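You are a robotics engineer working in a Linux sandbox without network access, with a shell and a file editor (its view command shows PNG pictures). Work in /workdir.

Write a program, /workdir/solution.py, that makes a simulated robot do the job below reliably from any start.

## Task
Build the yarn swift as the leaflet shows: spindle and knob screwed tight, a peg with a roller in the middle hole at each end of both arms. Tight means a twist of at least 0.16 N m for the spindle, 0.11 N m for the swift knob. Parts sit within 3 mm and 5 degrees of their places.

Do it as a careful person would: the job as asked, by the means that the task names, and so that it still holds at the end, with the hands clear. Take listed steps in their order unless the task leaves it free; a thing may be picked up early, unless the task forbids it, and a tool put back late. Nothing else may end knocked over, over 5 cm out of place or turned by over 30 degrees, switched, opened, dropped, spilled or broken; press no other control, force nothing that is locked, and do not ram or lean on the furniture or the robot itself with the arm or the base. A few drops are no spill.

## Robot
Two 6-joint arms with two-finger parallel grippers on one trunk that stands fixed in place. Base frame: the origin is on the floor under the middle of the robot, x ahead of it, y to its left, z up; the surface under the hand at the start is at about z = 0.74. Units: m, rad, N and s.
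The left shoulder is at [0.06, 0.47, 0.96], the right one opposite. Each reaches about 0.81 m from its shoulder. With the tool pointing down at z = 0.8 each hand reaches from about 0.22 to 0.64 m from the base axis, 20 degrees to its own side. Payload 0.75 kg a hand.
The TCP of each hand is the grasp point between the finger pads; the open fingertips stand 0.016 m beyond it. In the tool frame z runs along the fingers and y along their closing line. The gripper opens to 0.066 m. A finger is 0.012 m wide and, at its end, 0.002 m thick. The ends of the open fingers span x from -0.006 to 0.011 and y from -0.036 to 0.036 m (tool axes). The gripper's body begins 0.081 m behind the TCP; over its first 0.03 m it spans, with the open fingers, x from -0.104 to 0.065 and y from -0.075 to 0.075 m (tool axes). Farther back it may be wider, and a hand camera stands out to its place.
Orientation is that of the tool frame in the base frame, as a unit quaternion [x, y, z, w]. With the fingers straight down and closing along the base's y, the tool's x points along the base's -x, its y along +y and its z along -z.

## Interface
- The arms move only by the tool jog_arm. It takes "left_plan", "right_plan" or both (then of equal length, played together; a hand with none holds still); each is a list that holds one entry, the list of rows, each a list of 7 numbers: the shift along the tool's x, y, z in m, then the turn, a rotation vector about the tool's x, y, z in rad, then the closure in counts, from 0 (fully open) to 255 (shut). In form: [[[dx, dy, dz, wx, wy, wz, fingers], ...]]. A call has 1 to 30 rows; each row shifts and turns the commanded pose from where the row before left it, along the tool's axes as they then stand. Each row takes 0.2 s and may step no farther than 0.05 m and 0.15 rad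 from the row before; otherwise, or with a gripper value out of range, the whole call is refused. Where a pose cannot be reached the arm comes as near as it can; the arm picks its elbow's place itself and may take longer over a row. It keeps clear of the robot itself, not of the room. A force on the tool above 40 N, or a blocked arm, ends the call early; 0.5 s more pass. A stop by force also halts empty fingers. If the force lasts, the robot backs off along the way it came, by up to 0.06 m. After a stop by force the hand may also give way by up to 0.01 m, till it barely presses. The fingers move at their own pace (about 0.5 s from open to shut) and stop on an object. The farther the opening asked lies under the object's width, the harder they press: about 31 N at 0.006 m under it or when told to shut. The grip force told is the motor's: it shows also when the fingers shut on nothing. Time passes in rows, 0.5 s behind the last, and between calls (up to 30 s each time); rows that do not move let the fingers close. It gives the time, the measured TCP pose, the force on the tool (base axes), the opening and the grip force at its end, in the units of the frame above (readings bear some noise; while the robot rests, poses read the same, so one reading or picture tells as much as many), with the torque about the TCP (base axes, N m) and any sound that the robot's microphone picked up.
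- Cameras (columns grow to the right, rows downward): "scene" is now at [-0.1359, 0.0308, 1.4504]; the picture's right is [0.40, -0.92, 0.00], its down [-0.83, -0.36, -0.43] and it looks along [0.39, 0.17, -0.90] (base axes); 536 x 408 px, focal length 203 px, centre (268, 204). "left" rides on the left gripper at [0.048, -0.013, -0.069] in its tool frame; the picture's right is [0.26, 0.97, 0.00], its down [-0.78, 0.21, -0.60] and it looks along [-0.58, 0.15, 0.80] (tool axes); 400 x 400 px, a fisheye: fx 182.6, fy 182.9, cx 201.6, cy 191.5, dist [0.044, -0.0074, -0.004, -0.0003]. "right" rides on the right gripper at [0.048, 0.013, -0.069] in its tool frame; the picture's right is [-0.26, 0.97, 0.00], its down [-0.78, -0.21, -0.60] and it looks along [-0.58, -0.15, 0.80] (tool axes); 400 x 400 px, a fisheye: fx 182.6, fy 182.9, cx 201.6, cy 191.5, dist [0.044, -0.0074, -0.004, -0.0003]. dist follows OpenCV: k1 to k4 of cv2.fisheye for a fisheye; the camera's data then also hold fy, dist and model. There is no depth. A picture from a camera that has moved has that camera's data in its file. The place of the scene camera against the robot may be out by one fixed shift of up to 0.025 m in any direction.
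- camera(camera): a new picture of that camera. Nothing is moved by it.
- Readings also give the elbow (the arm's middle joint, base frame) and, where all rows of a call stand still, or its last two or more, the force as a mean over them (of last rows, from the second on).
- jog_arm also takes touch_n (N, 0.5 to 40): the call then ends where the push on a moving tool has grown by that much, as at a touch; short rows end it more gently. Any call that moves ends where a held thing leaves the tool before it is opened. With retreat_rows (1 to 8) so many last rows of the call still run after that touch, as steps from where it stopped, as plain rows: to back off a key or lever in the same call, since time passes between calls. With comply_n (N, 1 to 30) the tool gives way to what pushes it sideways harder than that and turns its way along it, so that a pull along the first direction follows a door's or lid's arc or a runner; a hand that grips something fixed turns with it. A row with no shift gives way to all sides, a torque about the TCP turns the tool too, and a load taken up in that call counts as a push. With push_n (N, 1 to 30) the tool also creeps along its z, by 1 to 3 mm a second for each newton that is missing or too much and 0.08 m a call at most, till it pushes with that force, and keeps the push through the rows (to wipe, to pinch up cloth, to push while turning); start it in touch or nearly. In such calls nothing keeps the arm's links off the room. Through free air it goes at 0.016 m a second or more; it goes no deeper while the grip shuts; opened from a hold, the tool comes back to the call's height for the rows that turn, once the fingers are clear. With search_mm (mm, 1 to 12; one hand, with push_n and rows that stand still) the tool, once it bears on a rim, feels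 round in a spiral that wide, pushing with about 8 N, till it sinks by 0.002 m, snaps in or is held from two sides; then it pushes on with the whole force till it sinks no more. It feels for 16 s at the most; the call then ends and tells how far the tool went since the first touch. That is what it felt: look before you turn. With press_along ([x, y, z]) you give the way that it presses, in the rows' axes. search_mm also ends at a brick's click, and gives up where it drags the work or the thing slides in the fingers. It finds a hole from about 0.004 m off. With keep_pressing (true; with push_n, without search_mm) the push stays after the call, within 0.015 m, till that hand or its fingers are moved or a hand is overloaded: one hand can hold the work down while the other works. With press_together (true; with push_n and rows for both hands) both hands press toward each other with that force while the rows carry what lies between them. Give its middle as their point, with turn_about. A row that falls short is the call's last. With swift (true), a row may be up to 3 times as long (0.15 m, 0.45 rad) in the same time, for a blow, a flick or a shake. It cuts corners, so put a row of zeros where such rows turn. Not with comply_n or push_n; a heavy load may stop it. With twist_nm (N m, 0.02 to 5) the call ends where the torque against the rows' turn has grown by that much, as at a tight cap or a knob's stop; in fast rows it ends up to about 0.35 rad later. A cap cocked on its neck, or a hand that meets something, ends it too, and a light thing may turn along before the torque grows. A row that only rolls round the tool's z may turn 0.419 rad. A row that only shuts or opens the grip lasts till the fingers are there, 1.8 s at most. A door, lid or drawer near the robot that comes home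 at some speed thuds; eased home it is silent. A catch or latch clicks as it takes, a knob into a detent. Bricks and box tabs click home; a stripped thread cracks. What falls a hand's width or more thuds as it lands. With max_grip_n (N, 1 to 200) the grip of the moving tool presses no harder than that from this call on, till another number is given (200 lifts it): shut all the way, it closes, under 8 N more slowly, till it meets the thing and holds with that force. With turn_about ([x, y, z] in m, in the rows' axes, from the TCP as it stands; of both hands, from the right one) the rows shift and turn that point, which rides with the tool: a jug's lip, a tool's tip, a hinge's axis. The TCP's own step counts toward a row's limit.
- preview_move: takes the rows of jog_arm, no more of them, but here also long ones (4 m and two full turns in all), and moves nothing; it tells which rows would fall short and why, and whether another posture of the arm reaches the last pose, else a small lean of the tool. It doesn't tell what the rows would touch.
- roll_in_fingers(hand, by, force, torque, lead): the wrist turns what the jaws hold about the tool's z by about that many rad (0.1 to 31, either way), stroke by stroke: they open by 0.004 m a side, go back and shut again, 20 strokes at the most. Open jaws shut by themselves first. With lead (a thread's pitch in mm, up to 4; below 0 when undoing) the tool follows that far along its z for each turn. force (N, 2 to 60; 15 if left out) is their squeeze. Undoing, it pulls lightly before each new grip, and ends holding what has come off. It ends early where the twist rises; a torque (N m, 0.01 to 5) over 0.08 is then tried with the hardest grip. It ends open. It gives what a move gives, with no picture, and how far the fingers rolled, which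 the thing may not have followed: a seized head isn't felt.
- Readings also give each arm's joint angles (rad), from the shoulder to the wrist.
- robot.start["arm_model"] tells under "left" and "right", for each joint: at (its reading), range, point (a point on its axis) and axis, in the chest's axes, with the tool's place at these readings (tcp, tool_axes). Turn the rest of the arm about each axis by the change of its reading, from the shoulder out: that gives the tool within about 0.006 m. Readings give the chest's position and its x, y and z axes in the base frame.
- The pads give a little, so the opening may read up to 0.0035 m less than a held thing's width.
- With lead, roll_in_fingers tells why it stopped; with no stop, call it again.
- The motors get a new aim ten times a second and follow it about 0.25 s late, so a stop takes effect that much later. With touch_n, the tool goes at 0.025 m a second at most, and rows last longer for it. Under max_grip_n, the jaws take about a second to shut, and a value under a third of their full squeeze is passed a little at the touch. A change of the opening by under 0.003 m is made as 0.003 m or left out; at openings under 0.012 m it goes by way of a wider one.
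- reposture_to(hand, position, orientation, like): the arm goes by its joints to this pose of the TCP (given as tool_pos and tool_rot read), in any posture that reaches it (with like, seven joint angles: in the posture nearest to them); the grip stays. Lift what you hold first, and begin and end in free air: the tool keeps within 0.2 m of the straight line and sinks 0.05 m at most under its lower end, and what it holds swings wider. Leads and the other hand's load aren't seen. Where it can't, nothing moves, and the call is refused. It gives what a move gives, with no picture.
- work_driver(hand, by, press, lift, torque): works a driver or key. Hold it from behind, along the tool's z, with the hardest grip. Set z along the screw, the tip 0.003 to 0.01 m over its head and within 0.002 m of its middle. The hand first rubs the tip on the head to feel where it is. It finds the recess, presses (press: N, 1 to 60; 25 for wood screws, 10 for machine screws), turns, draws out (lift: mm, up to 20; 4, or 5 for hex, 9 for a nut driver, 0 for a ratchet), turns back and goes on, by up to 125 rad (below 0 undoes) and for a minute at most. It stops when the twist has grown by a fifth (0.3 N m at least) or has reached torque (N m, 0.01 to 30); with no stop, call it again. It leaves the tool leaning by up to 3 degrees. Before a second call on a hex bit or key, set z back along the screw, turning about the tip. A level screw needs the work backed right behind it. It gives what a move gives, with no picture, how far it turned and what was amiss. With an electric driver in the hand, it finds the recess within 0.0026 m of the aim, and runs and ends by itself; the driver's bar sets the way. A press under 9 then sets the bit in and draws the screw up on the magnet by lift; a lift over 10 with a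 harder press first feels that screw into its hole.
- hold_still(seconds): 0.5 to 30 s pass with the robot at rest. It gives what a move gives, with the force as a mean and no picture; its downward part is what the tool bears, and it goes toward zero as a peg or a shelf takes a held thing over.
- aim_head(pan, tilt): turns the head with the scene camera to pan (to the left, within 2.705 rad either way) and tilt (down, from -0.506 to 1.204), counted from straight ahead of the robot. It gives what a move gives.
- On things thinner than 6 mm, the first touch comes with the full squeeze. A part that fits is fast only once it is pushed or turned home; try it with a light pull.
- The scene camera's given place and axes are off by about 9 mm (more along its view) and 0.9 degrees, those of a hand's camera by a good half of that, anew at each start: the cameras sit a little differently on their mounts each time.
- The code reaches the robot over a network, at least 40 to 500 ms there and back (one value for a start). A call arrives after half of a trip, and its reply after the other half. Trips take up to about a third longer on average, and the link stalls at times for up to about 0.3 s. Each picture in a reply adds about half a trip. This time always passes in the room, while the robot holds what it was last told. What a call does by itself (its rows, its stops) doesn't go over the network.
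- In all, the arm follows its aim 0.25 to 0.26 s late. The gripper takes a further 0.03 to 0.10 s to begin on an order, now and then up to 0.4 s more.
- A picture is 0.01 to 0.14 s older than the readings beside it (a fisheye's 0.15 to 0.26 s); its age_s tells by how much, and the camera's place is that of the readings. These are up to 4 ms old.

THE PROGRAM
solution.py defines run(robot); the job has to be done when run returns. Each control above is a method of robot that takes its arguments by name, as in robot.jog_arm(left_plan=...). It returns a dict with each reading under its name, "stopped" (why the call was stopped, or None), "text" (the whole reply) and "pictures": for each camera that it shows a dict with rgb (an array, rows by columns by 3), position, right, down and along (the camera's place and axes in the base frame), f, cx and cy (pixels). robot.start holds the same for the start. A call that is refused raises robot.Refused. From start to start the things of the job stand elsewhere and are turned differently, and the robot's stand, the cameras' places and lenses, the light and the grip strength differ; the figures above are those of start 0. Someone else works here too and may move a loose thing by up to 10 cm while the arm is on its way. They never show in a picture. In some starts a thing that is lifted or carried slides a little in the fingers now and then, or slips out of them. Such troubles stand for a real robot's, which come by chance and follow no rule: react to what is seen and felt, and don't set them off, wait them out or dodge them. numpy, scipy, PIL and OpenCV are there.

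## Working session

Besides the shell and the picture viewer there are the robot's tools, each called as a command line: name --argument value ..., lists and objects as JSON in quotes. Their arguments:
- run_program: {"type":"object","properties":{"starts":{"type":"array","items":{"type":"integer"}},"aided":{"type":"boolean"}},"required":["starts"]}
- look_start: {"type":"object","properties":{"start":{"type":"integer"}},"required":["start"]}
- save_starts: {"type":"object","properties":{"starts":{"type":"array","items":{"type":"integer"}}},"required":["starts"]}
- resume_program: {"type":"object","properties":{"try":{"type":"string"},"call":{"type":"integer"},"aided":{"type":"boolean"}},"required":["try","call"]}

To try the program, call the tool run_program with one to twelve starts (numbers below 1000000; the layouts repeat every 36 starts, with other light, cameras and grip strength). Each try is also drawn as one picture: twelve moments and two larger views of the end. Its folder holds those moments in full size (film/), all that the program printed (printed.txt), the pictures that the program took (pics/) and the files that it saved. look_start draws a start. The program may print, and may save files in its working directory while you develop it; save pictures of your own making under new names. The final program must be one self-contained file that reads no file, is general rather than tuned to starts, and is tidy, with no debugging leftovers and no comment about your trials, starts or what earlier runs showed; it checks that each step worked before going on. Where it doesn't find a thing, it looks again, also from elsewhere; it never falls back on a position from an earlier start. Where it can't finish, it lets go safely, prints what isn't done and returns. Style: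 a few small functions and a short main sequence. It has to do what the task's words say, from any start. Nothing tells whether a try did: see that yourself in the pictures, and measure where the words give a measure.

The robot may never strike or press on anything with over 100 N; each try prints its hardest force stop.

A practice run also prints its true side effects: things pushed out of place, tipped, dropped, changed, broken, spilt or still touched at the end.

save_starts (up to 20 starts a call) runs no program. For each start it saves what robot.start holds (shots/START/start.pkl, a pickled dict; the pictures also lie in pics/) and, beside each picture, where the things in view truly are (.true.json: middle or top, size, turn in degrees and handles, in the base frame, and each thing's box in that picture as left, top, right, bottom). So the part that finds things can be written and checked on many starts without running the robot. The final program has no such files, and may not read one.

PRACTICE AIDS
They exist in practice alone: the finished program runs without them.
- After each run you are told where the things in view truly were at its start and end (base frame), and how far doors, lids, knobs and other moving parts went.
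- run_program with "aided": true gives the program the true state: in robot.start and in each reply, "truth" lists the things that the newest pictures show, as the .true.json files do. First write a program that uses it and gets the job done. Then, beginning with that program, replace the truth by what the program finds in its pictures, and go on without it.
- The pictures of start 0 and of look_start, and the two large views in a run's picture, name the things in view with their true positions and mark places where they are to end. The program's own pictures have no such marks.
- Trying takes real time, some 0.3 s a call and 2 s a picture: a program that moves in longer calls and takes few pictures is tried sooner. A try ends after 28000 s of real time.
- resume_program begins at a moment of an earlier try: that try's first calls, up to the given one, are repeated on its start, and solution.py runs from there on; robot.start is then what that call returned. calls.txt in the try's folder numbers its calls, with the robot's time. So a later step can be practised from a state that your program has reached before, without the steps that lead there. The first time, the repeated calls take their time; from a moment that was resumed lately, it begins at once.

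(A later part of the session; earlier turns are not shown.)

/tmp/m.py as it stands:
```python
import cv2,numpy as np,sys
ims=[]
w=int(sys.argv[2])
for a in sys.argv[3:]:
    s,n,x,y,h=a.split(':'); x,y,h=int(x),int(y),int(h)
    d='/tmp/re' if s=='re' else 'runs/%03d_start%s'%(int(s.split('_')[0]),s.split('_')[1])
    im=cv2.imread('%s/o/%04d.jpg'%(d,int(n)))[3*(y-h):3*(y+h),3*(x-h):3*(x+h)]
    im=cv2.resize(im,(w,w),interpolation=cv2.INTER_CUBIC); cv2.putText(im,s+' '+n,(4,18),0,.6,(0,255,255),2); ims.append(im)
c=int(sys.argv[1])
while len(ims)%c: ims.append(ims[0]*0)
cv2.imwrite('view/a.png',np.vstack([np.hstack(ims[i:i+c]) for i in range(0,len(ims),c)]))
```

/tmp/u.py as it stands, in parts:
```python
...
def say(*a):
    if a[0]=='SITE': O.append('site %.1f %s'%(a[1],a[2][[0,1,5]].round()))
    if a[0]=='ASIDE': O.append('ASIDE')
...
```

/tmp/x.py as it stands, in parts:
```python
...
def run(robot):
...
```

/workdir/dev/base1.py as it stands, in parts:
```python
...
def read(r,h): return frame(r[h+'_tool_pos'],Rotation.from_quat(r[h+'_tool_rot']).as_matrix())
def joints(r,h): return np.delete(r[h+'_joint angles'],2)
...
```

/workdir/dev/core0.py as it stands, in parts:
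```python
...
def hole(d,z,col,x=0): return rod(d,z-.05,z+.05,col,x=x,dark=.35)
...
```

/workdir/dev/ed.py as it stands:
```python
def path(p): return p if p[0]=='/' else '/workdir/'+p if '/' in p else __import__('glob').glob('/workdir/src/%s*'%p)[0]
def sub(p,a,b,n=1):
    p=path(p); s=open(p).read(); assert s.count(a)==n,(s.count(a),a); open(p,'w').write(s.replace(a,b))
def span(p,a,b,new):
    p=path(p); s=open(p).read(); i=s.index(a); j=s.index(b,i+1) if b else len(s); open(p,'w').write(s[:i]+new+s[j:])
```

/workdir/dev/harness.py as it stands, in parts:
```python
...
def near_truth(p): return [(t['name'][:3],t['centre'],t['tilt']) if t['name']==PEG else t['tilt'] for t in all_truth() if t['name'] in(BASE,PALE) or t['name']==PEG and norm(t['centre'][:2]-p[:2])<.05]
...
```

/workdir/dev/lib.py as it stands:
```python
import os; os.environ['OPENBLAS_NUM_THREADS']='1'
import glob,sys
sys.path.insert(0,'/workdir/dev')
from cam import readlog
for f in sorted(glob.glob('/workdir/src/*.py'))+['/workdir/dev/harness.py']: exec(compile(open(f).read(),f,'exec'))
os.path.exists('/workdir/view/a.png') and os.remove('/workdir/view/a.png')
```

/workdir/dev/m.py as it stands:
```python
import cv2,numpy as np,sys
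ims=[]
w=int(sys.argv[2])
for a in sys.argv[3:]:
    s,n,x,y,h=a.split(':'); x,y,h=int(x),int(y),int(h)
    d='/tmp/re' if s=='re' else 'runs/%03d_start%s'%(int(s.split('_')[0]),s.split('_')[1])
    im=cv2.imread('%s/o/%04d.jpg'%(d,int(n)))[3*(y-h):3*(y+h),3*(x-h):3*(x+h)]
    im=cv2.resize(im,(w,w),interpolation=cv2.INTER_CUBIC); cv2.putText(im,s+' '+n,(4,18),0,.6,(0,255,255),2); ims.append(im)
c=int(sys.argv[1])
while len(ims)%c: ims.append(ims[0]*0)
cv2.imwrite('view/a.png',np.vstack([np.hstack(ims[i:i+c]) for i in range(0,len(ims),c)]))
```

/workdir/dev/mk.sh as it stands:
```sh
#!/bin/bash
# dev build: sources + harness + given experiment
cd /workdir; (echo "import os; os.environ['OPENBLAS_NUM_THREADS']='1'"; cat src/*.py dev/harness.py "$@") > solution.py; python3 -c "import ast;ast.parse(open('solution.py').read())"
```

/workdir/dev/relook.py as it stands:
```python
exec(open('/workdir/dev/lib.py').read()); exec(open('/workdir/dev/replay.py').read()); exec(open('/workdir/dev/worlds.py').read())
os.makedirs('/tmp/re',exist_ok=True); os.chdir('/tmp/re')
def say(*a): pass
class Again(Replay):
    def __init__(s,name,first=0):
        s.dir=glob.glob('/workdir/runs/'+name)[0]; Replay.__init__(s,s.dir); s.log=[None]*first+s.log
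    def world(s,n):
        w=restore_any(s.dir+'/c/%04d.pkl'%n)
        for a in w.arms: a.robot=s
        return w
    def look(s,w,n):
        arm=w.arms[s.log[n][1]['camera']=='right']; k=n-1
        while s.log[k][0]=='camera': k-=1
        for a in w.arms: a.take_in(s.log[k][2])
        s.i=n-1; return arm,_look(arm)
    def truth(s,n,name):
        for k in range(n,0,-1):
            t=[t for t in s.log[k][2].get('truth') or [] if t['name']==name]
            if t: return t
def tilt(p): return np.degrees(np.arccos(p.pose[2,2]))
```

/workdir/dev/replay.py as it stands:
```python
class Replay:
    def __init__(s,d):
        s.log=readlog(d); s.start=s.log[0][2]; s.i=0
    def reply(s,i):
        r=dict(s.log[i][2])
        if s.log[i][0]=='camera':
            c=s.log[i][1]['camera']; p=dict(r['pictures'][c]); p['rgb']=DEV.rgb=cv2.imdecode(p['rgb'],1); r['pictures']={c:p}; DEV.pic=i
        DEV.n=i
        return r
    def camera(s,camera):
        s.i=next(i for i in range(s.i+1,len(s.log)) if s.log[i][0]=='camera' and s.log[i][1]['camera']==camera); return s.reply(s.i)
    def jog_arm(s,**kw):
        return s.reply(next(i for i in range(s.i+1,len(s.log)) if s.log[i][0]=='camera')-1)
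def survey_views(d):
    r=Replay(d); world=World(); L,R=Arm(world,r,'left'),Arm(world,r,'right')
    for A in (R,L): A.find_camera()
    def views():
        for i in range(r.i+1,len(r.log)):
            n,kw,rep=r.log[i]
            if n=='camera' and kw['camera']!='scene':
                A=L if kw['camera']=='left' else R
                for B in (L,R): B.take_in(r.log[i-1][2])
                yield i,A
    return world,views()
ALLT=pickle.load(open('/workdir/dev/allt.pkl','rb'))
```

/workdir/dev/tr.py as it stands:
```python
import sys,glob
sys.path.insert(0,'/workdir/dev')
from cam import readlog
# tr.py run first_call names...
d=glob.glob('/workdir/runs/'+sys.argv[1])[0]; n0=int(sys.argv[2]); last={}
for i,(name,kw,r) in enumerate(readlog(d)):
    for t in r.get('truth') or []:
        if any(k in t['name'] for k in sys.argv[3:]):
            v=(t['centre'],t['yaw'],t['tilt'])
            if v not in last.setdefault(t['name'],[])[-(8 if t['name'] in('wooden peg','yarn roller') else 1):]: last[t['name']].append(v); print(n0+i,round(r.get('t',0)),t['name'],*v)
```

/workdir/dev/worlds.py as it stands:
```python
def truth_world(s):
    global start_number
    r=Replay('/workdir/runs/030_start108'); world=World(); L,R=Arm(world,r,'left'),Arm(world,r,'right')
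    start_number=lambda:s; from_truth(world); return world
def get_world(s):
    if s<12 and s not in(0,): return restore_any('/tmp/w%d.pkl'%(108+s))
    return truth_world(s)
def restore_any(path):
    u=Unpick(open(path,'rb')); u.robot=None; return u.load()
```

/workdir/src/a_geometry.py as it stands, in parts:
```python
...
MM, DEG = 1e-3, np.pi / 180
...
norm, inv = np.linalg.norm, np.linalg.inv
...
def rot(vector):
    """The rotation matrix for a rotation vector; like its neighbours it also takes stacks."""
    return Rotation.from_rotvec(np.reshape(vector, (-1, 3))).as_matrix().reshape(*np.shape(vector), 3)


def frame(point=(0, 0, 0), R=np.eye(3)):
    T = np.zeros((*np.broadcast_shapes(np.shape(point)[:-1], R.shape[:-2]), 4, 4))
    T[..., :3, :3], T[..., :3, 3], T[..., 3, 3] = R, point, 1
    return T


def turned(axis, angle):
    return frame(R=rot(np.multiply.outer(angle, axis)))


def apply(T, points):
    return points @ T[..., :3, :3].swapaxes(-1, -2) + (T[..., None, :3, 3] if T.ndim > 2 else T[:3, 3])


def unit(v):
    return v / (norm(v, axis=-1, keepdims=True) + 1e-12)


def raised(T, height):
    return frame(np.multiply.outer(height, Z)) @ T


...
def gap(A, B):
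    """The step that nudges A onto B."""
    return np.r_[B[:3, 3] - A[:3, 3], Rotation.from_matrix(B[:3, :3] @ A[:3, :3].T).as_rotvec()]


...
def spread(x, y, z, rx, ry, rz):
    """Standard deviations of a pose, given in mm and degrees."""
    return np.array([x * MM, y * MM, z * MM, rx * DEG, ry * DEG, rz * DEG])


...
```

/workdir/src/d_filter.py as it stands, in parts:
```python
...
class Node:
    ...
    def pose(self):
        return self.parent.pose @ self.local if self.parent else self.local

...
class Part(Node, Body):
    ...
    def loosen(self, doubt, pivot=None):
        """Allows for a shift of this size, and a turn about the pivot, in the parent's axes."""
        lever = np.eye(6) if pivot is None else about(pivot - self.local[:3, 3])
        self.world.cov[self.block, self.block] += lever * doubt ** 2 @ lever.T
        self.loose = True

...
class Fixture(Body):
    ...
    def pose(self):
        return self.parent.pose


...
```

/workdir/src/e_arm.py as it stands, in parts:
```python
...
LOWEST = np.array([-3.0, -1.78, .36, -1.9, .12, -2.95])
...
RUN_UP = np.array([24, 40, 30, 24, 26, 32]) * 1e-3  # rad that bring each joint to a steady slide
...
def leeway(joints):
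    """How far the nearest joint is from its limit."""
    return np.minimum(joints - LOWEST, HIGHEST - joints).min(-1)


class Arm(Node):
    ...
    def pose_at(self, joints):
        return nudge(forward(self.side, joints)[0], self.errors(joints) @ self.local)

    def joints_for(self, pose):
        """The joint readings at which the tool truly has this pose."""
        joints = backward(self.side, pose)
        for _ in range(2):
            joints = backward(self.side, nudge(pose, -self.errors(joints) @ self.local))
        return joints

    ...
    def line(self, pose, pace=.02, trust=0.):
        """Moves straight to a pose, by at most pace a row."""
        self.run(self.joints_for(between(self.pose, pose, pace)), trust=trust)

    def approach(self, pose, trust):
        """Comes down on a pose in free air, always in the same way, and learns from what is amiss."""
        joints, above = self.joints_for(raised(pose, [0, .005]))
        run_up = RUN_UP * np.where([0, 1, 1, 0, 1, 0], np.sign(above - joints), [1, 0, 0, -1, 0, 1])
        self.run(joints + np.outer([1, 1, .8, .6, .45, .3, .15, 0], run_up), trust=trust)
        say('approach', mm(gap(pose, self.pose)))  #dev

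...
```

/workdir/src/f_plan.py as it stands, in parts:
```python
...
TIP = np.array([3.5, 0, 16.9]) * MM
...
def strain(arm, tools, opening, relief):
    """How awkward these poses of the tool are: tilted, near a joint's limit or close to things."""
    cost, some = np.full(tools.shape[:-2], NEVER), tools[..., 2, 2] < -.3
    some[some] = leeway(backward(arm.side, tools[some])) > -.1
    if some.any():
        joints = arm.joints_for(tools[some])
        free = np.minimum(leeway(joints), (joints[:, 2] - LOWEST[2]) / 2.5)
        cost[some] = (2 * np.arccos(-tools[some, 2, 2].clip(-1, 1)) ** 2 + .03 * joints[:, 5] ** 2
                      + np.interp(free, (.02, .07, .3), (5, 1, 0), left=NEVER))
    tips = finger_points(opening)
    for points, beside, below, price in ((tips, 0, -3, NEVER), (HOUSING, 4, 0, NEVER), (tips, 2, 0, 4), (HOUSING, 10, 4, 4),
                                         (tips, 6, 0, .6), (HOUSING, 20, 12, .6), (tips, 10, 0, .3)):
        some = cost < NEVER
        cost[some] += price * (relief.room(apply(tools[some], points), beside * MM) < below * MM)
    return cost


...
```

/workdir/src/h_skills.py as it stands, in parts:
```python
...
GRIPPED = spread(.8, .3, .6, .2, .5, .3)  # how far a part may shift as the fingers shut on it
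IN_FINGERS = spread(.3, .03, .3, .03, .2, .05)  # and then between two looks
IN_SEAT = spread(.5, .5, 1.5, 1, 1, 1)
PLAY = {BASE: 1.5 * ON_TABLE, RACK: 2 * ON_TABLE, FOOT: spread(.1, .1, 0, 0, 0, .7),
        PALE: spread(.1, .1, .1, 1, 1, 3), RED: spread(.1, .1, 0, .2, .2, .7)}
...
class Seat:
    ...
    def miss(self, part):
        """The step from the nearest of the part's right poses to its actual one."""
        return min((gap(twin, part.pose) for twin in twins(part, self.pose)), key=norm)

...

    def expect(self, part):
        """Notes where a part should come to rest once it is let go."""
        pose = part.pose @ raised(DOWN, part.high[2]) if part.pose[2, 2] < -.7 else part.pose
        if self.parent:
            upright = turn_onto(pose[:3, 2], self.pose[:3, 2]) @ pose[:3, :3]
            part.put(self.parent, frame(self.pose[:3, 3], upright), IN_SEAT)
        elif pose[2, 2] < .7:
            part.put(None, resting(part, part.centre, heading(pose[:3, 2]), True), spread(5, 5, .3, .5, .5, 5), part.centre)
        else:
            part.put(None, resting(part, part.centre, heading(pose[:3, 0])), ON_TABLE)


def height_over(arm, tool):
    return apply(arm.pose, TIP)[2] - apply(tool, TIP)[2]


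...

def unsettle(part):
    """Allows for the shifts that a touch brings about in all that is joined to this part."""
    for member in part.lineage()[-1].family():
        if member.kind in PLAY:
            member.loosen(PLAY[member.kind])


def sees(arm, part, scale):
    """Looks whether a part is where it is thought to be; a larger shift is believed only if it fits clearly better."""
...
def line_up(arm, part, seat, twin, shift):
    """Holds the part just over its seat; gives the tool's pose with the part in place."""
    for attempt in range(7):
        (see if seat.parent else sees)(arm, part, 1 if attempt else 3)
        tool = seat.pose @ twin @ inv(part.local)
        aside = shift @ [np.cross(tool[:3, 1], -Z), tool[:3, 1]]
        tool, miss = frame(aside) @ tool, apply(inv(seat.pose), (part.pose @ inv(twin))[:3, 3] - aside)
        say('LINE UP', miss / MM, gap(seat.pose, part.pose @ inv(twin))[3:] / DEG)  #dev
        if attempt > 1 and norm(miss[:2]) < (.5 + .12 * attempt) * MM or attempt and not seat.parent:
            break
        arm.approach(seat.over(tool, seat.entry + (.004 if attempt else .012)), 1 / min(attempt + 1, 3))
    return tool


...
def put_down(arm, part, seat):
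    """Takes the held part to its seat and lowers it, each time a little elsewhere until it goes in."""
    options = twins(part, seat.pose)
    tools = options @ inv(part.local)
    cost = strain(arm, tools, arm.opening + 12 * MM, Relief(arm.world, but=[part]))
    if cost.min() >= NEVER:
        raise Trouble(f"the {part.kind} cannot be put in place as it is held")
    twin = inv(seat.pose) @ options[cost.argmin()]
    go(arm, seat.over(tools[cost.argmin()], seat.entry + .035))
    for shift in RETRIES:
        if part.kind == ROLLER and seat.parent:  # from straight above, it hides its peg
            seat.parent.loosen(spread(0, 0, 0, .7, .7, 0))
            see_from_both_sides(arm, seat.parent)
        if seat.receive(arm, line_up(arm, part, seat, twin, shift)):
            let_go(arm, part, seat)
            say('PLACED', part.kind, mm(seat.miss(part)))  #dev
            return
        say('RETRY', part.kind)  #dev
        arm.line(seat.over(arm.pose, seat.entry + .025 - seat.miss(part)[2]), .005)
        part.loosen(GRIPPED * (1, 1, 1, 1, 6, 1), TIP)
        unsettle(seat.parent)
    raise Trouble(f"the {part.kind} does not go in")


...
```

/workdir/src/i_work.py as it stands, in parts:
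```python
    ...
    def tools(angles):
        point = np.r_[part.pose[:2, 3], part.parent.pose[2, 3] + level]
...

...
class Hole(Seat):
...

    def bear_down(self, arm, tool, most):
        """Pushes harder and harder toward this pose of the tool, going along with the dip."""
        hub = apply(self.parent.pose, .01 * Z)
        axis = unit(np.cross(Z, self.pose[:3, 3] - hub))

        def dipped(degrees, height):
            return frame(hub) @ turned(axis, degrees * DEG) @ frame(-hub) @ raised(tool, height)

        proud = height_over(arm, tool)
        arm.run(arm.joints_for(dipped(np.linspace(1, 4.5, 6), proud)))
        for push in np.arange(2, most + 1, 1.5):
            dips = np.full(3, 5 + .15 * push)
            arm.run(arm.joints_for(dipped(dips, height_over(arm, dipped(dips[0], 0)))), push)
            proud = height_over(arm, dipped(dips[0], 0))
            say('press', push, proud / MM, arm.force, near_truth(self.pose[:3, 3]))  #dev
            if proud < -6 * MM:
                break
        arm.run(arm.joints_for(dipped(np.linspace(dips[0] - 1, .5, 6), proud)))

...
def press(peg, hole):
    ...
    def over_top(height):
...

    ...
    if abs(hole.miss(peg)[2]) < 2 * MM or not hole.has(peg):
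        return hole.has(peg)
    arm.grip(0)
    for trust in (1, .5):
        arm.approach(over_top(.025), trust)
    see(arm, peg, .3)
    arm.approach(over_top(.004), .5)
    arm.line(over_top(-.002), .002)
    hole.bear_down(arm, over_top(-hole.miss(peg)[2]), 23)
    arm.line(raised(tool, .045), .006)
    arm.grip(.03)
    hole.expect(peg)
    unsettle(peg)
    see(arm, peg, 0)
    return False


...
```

View /workdir/view/a.png

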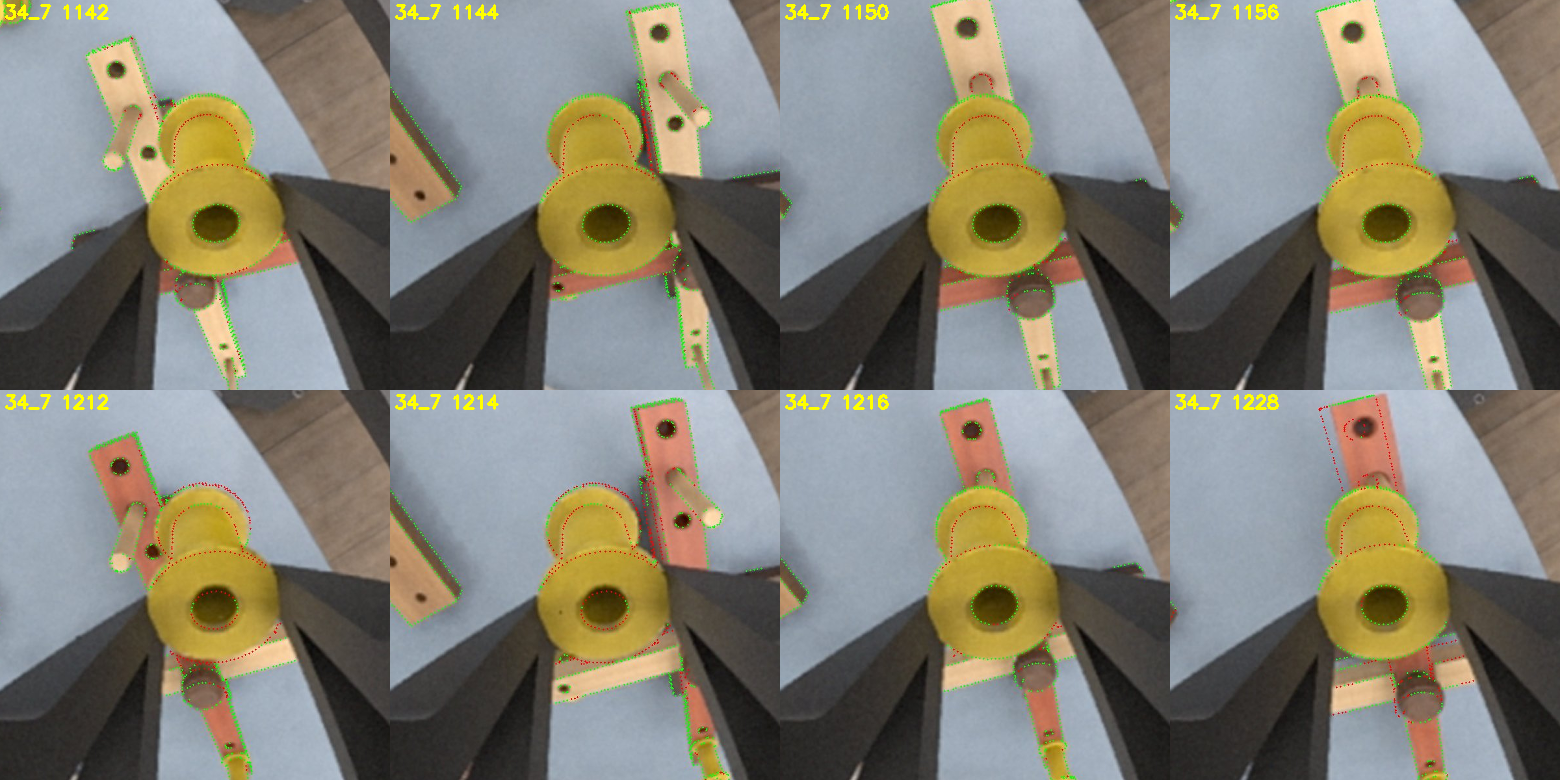

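```bash
cd /workdir && cat > /tmp/j.py <<'E'
exec(open('/workdir/dev/relook.py').read())
r=Again('034_start7',694); np.set_printoptions(precision=2)
for n in (793,1103,1146,1148,1150,1152,1216,1218,1220,1222,1224,1243,1245,1247):
  for k in (n-1,n,n+1):
    if os.path.exists(r.dir+'/c/%04d.pkl'%k):
      w=r.world(k); a=[a for a in w.arms if a.load][0]; j,ab=a.joints_for(raised(a.pose,[0,.005])); ru=RUN_UP*np.where([0,1,1,0,1,0],np.sign(ab-j),[1,0,0,-1,0,1])
      print(n,a.name,a.joints,'sag',(a.sag*1e3).round(),'dq',((ab-j)*1e3).round(),'runup',(gap(a.pose,a.pose_at(j+ru))[:3]/MM).round()); break
E
python3 /tmp/j.py | sed 's/  */ /g'
```

```text
793 right [ 1.12 0.64 1.19 -0.15 1.12 0.44] sag [ 2. -9. -14. -2. 1. -1.] dq [ 0. -5. -8. 0. 13. -1.] runup [-6. 9. 32.]
1146 right [ 1.07 0.69 0.79 -0.08 1.54 0.01] sag [ 3. -2. -27. -5. 14. 5.] dq [ 0. 3. -22. 0. 19. 0.] runup [ -7. 5. -14.]
1148 right [ 1.07 0.7 0.86 -0.06 1.45 0.01] sag [ 3. 6. -42. -2. 19. 2.] dq [ 0. 1. -18. -0. 17. 0.] runup [ -8. 5. -14.]
1150 right [ 1.07 0.71 0.86 -0.06 1.44 0.01] sag [ 3. 5. -40. -1. 18. 1.] dq [ 0. 0. -17. -0. 17. 0.] runup [ -8. 4. -14.]
1152 right [ 1.07 0.72 0.85 -0.06 1.44 0.03] sag [ 3. 4. -37. -1. 17. -1.] dq [ 0. 0. -17. -0. 17. 0.] runup [ -8. 4. -14.]
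1216 right [ 1.05 0.71 0.78 -0.04 1.55 0. ] sag [ 6. -1. -23. -8. 15. 5.] dq [ 0. 3. -22. -0. 19. 1.] runup [ -8. 5. -14.]
1218 right [ 1.05 0.77 0.72 -0.02 1.57 0. ] sag [ 2. 19. -43. -3. 35. -2.] dq [ 0. 3. -23. -0. 19. 1.] runup [ -8. 4. -14.]
1220 right [ 1.05 0.8 0.7 -0.01 1.58 -0.01] sag [ 3. 16. -48. -5. 29. 0.] dq [ 0. 3. -22. 0. 19. 1.] runup [ -8. 4. -14.]
1222 right [ 1.04 0.79 0.71 -0.01 1.57 -0.02] sag [ 3. 16. -52. -5. 31. 2.] dq [ 0. 3. -21. -0. 19. 1.] runup [ -8. 4. -14.]
1224 right [ 1.04 0.8 0.7 -0.01 1.58 -0.02] sag [ 3. 14. -53. -5. 29. 2.] dq [ 0. 3. -22. -0. 19. 1.] runup [ -8. 4. -14.]
1243 right [ 1.09 0.67 0.9 -0.05 1.39 0.13] sag [ 4. 6. -38. -6. 16. 4.] dq [ 0. 0. -17. -0. 17. 0.] runup [ -8. 5. -14.]
1245 right [ 1.09 0.67 0.94 -0.06 1.36 0.13] sag [ 4. 3. -36. -7. 12. 5.] dq [ 0. -1. -15. -0. 16. 0.] runup [-8. 5. 32.]
1247 right [ 1.09 0.66 0.94 -0.06 1.35 0.13] sag [ 3. 5. -39. -5. 16. 4.] dq [ 0. -1. -16. -0. 16. 0.] runup [-8. 4. 32.]
```

```bash
cd /workdir && python3 dev/tr.py 034_start7 694 roller | awk '$1>=1203 && $1<=1222' | grep -v "0.849\]"| head; cat > /tmp/j.py <<'E'
exec(open('/workdir/dev/relook.py').read())
r=Again('034_start7',694); np.set_printoptions(precision=1); l0=None
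for k in range(1205,1250):
    if os.path.exists(r.dir+'/c/%04d.pkl'%k):
      w=r.world(k); a=w.arms[1]; p=a.load
      if p is None: continue
      if l0 is None: l0=p.local
      print(k,(apply(p.local@inv(l0),TIP)-TIP)/MM,gap(l0,p.local)[3:]/DEG,round(p.found,2),round(tilt(p),1),a.opening)
E
python3 /tmp/j.py; python3 dev/m.py 4 390 34_7:1203:200:150:100 34_7:1209:200:150:100 34_7:1212:200:150:100 34_7:1249:200:150:100
```

```text
1207 2232 yarn roller [0.355, -0.106, 0.765] -67.0 0
1208 2234 yarn roller [0.353, -0.108, 0.799] -66.0 0
1209 0 yarn roller [0.353, -0.108, 0.8] -66.0 0
1210 2239 yarn roller [0.536, 0.133, 0.765] -127.0 0
1210 2239 yarn roller [0.341, 0.016, 0.948] -52.0 2
1211 2240 yarn roller [0.295, 0.027, 0.946] -51.0 1
1213 2243 yarn roller [0.376, -0.02, 0.943] -52.0 1
1214 0 yarn roller [0.375, -0.02, 0.943] -52.0 1
1215 2245 yarn roller [0.339, 0.012, 0.945] -51.0 1
1216 0 yarn roller [0.339, 0.011, 0.945] -51.0 1
1208 [-0.  0. -0.] [0. 0. 0.] 0.85 0.6 0.0287
1211 [ 0.6 -0.1 -0.4] [-0.  -0.7 -0. ] 0.69 2.2 0.0287
1213 [ 0.6 -0.1 -0.4] [-0.  -0.7 -0. ] 0.2 2.6 0.0287
1215 [ 0.6 -0.1 -0.4] [-0.  -0.7 -0. ] 0.21 2.7 0.0287
1217 [ 0.6 -0.2  1.5] [ 0.8 -3.  -0.3] 0.69 2.2 0.0287
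1219 [ 0.7 -0.2  1.3] [ 1.  -3.1 -0.3] 0.72 3.2 0.0287
1221 [ 0.6 -0.2  1.2] [ 1.1 -3.2 -0.4] 0.73 2.5 0.0287
1223 [ 0.7 -0.2  1.2] [ 1.1 -3.3 -0.4] 0.73 2.7 0.0287
1225 [ 0.8 -0.2  1.1] [ 1.2 -3.3 -0.4] 0.72 2.5 0.0287
1227 [ 0.8 -0.2  1.1] [ 1.2 -3.3 -0.4] 0.73 2.3 0.0287
1236 [ 0.8 -0.2  1.1] [ 1.2 -3.3 -0.4] 0.7 2.6 0.0287
1238 [1.3 0.1 0.7] [ 0.9  1.7 -0.1] 0.62 6.6 0.0287
1240 [1.4 0.  0.6] [0.8 1.6 0. ] 0.72 6.7 0.0287
1242 [1.6 0.  0.3] [0.7 1.6 0.1] 0.66 1.9 0.0287
1244 [ 1.5 -0.   0.4] [0.7 1.5 0.1] 0.73 1.9 0.0287
1246 [ 1.5 -0.   0.4] [0.6 1.5 0.1] 0.68 2.0 0.0287
1248 [ 1.5 -0.   0.4] [0.6 1.5 0.1] 0.72 2.2 0.0287
```

View /workdir/view/a.png

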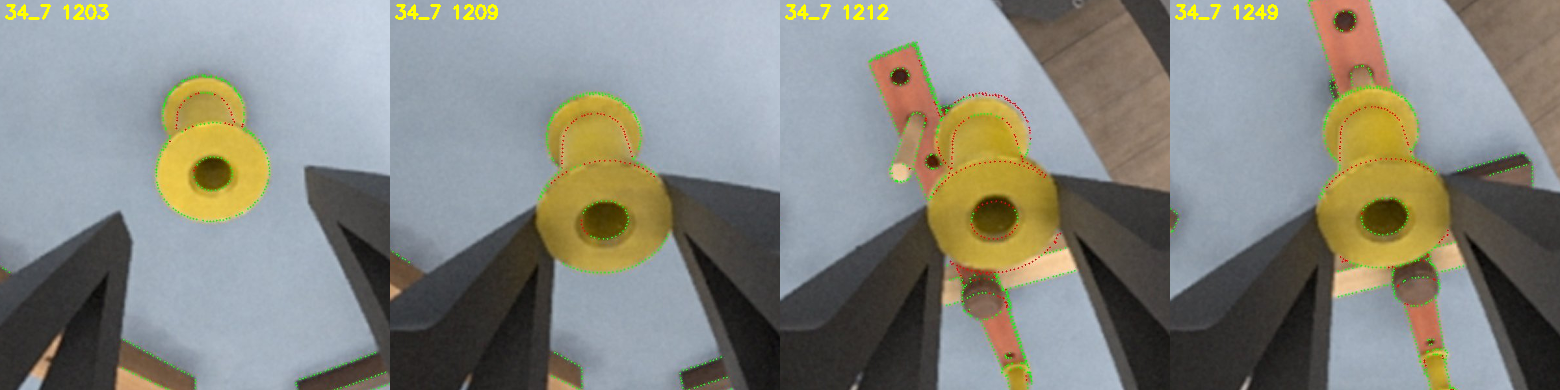

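```bash
cd /workdir && python3 - <<'E'
import sys; sys.path.insert(0,'/workdir/dev')
from ed import *
sub('e_','np.where([0, 1, 1, 0, 1, 0], np.sign(above - joints), [1, 0, 0, -1, 0, 1])','np.where([0, 0, 1, 0, 1, 0], np.sign(above - joints), [1, -1, 0, -1, 0, 1])')
sub('f_','''        free = np.minimum(leeway(joints), (joints[:, 2] - LOWEST[2]) / 2.5)
''','''        lifted = arm.joints_for(raised(tools[some], .09))
        free = np.min([leeway(joints), (joints[:, 2] - LOWEST[2]) / 2.5, (lifted[:, 2] - LOWEST[2]) / 2 + .04], 0)
''')
sub('h_','IN_FINGERS = spread(.3, .03, .3, .03, .2, .05)','IN_FINGERS = spread(.25, .03, .25, .05, .25, .05)')
sub('h_','''def unsettle(part):''','''def unsettle(part, scale=1.):''')
sub('h_','member.loosen(PLAY[member.kind])','member.loosen(scale * PLAY[member.kind])')
sub('h_','''        (see if seat.parent else sees)(arm, part, 1 if attempt else 3)
''','''        if seat.parent and attempt > 1:
            unsettle(seat.parent, .25)
        (see if seat.parent else sees)(arm, part, 1)
''')
sub('h_','''            seat.parent.loosen(spread(0, 0, 0, .7, .7, 0))
''','''            sees(arm, part, 1)
            seat.parent.loosen(spread(0, 0, 0, .7, .7, 0))
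''')
span('i_','    def bear_down(','    def expect(','''    def bear_down(self, arm, tool, most, wiggle):
        """Pushes harder and harder toward this pose of the tool, going along with the dip; tells if the peg went in."""
        hub, mouth = apply(self.parent.pose, .01 * Z), apply(self.pose, .01 * Z)
        axis, turns = unit(np.cross(Z, mouth - hub)), np.arange(1, 13) * np.pi / 4
        leans = frame(R=rot(np.c_[np.cos(turns), np.sin(turns), 0 * turns] * np.sin(turns / 3)[:, None] * wiggle * DEG))

        def dipped(degrees, height, lean=np.eye(4)):
            return frame(hub) @ turned(axis, degrees * DEG) @ frame(mouth - hub) @ lean @ frame(-mouth) @ raised(tool, height)

        proud = height_over(arm, tool)
        arm.run(arm.joints_for(dipped(np.linspace(1, 4.5, 6), proud)))
        for push in np.arange(2, most + 1, 1.5):
            dip = 5 + .15 * push
            arm.run(arm.joints_for(dipped(dip, height_over(arm, dipped(dip, 0)), leans)), push)
            proud = height_over(arm, dipped(dip, 0))
            say('press', push, proud / MM, arm.force, near_truth(self.pose[:3, 3]))  #dev
            if proud < -4 * MM or push > 6 and proud > 14.5 * MM:
                break
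        arm.run(arm.joints_for(dipped(np.linspace(dip - 1, .5, 6), proud)))
        return proud < 14.5 * MM

    def receive(self, arm, tool):
        arm.line(raised(tool, 11 * MM), .003)
        return self.bear_down(arm, tool, 14, 3)

''')
sub('i_','hole.bear_down(arm, over_top(-hole.miss(peg)[2]), 23)','hole.bear_down(arm, over_top(-hole.miss(peg)[2]), 21.5, .7)')
E
cat /tmp/u.py; (python3 /tmp/u.py 2 14 6 > /tmp/u1.txt 2>&1 & python3 /tmp/u.py 13 20 3 > /tmp/u2.txt 2>&1; wait); cat /tmp/u1.txt /tmp/u2.txt | cut -c1-400
```

```text
exec(open('/workdir/dev/lib.py').read()); exec(open('/workdir/dev/replay.py').read()); exec(open('/workdir/dev/worlds.py').read())
DEV.save=False; os.chdir('/tmp')
short=lambda k: k.split()[0][:3] if k in(PALE,RED,THRUST) else k.split()[-1][:3]
def say(*a):
    if a[0]=='SITE': O.append('site %.1f %s'%(a[1],a[2][[0,1,5]].round()))
    if a[0]=='ASIDE': O.append('ASIDE')
def bring(part,seat):
    legs=[]
    for _ in range(5):
        c,arm,g,stop=route(part,seat.pose); legs.append('%s%.1f'%(arm.name[0],c))
        if c>=NEVER: legs[-1]='NEVER'; stop=None
        part.put(None if stop is not None else seat.parent, stop if stop is not None else seat.pose, ON_TABLE)
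        if stop is None: break
    if len(legs)>1 or c>1.5 or O[-1]=='ASIDE': O.append(short(part.kind)+':'+'>'.join(legs))
def screw_tight(arm,part,home,**k): part.local=at(home)
def press(peg,seat): peg.local=seat.local; return True
def turn_arms(arm,pale,yaw): pale.local=at(64,yaw/DEG)
for s in map(int,sys.argv[1:]):
    world=get_world(s); O=[]; t=time.process_time()
    for p in world.parts:
        if not p.known: p.put(None,resting(p,np.array([.23,-.1 if p.kind!=KNOB else -.3]),0,p.kind==SPINDLE),ON_TABLE)
        if p.kind==PEG or p.kind==SPINDLE and p.pose[2,2]>.7: p.put(world.all(RACK)[0],p.pose,ON_TABLE)
    try:
        for step in STEPS[1:]: step(world)
    except Trouble as e: O.append(str(e))
    print(s,'%.0fs'%(time.process_time()-t),*O)
2 10s site 0.3 [ 400.  108. -155.] ASIDE spi:l3.5>r1.1 spi:r4.9 thr:r1.6 ASIDE was:NEVER kno:r1.9
14 9s site 0.2 [ 420.  146. -118.] spi:l6.1>l3.2 sle:l1.5 ASIDE was:r7.5>l0.0 ASIDE kno:r1.1 rol:r2.1
6 10s site 1.1 [ 400.  175. -125.] ASIDE thr:l0.0 spi:r7.9>l4.9>l3.3 ASIDE was:r0.1 ASIDE kno:r1.5
13 7s site 0.3 [ 400.  117. -103.] spi:NEVER sle:l2.0 ASIDE was:r0.0 kno:r2.0 rol:r2.4
20 6s site 0.0 [ 420.  127. -132.] spi:NEVER ASIDE was:r0.6 kno:r2.7
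3 9s site 1.3 [ 400.  234. -118.] spi:l9.9>l7.8 sle:r1.4>l0.0 thr:r1.5>l0.0 ASIDE was:r0.4
```

```bash
cd /workdir && echo "DEV.limit=7" > /tmp/x.py && dev/mk.sh /tmp/x.py; df -h /workdir | tail -1; du -sh runs/034_start7; free -g | head -2
```

```text
/dev/vda        252G   15G   67G  19% /
1019M	runs/034_start7
               total        used        free      shared  buff/cache   available
Mem:               3           0           3           0           0           3
```

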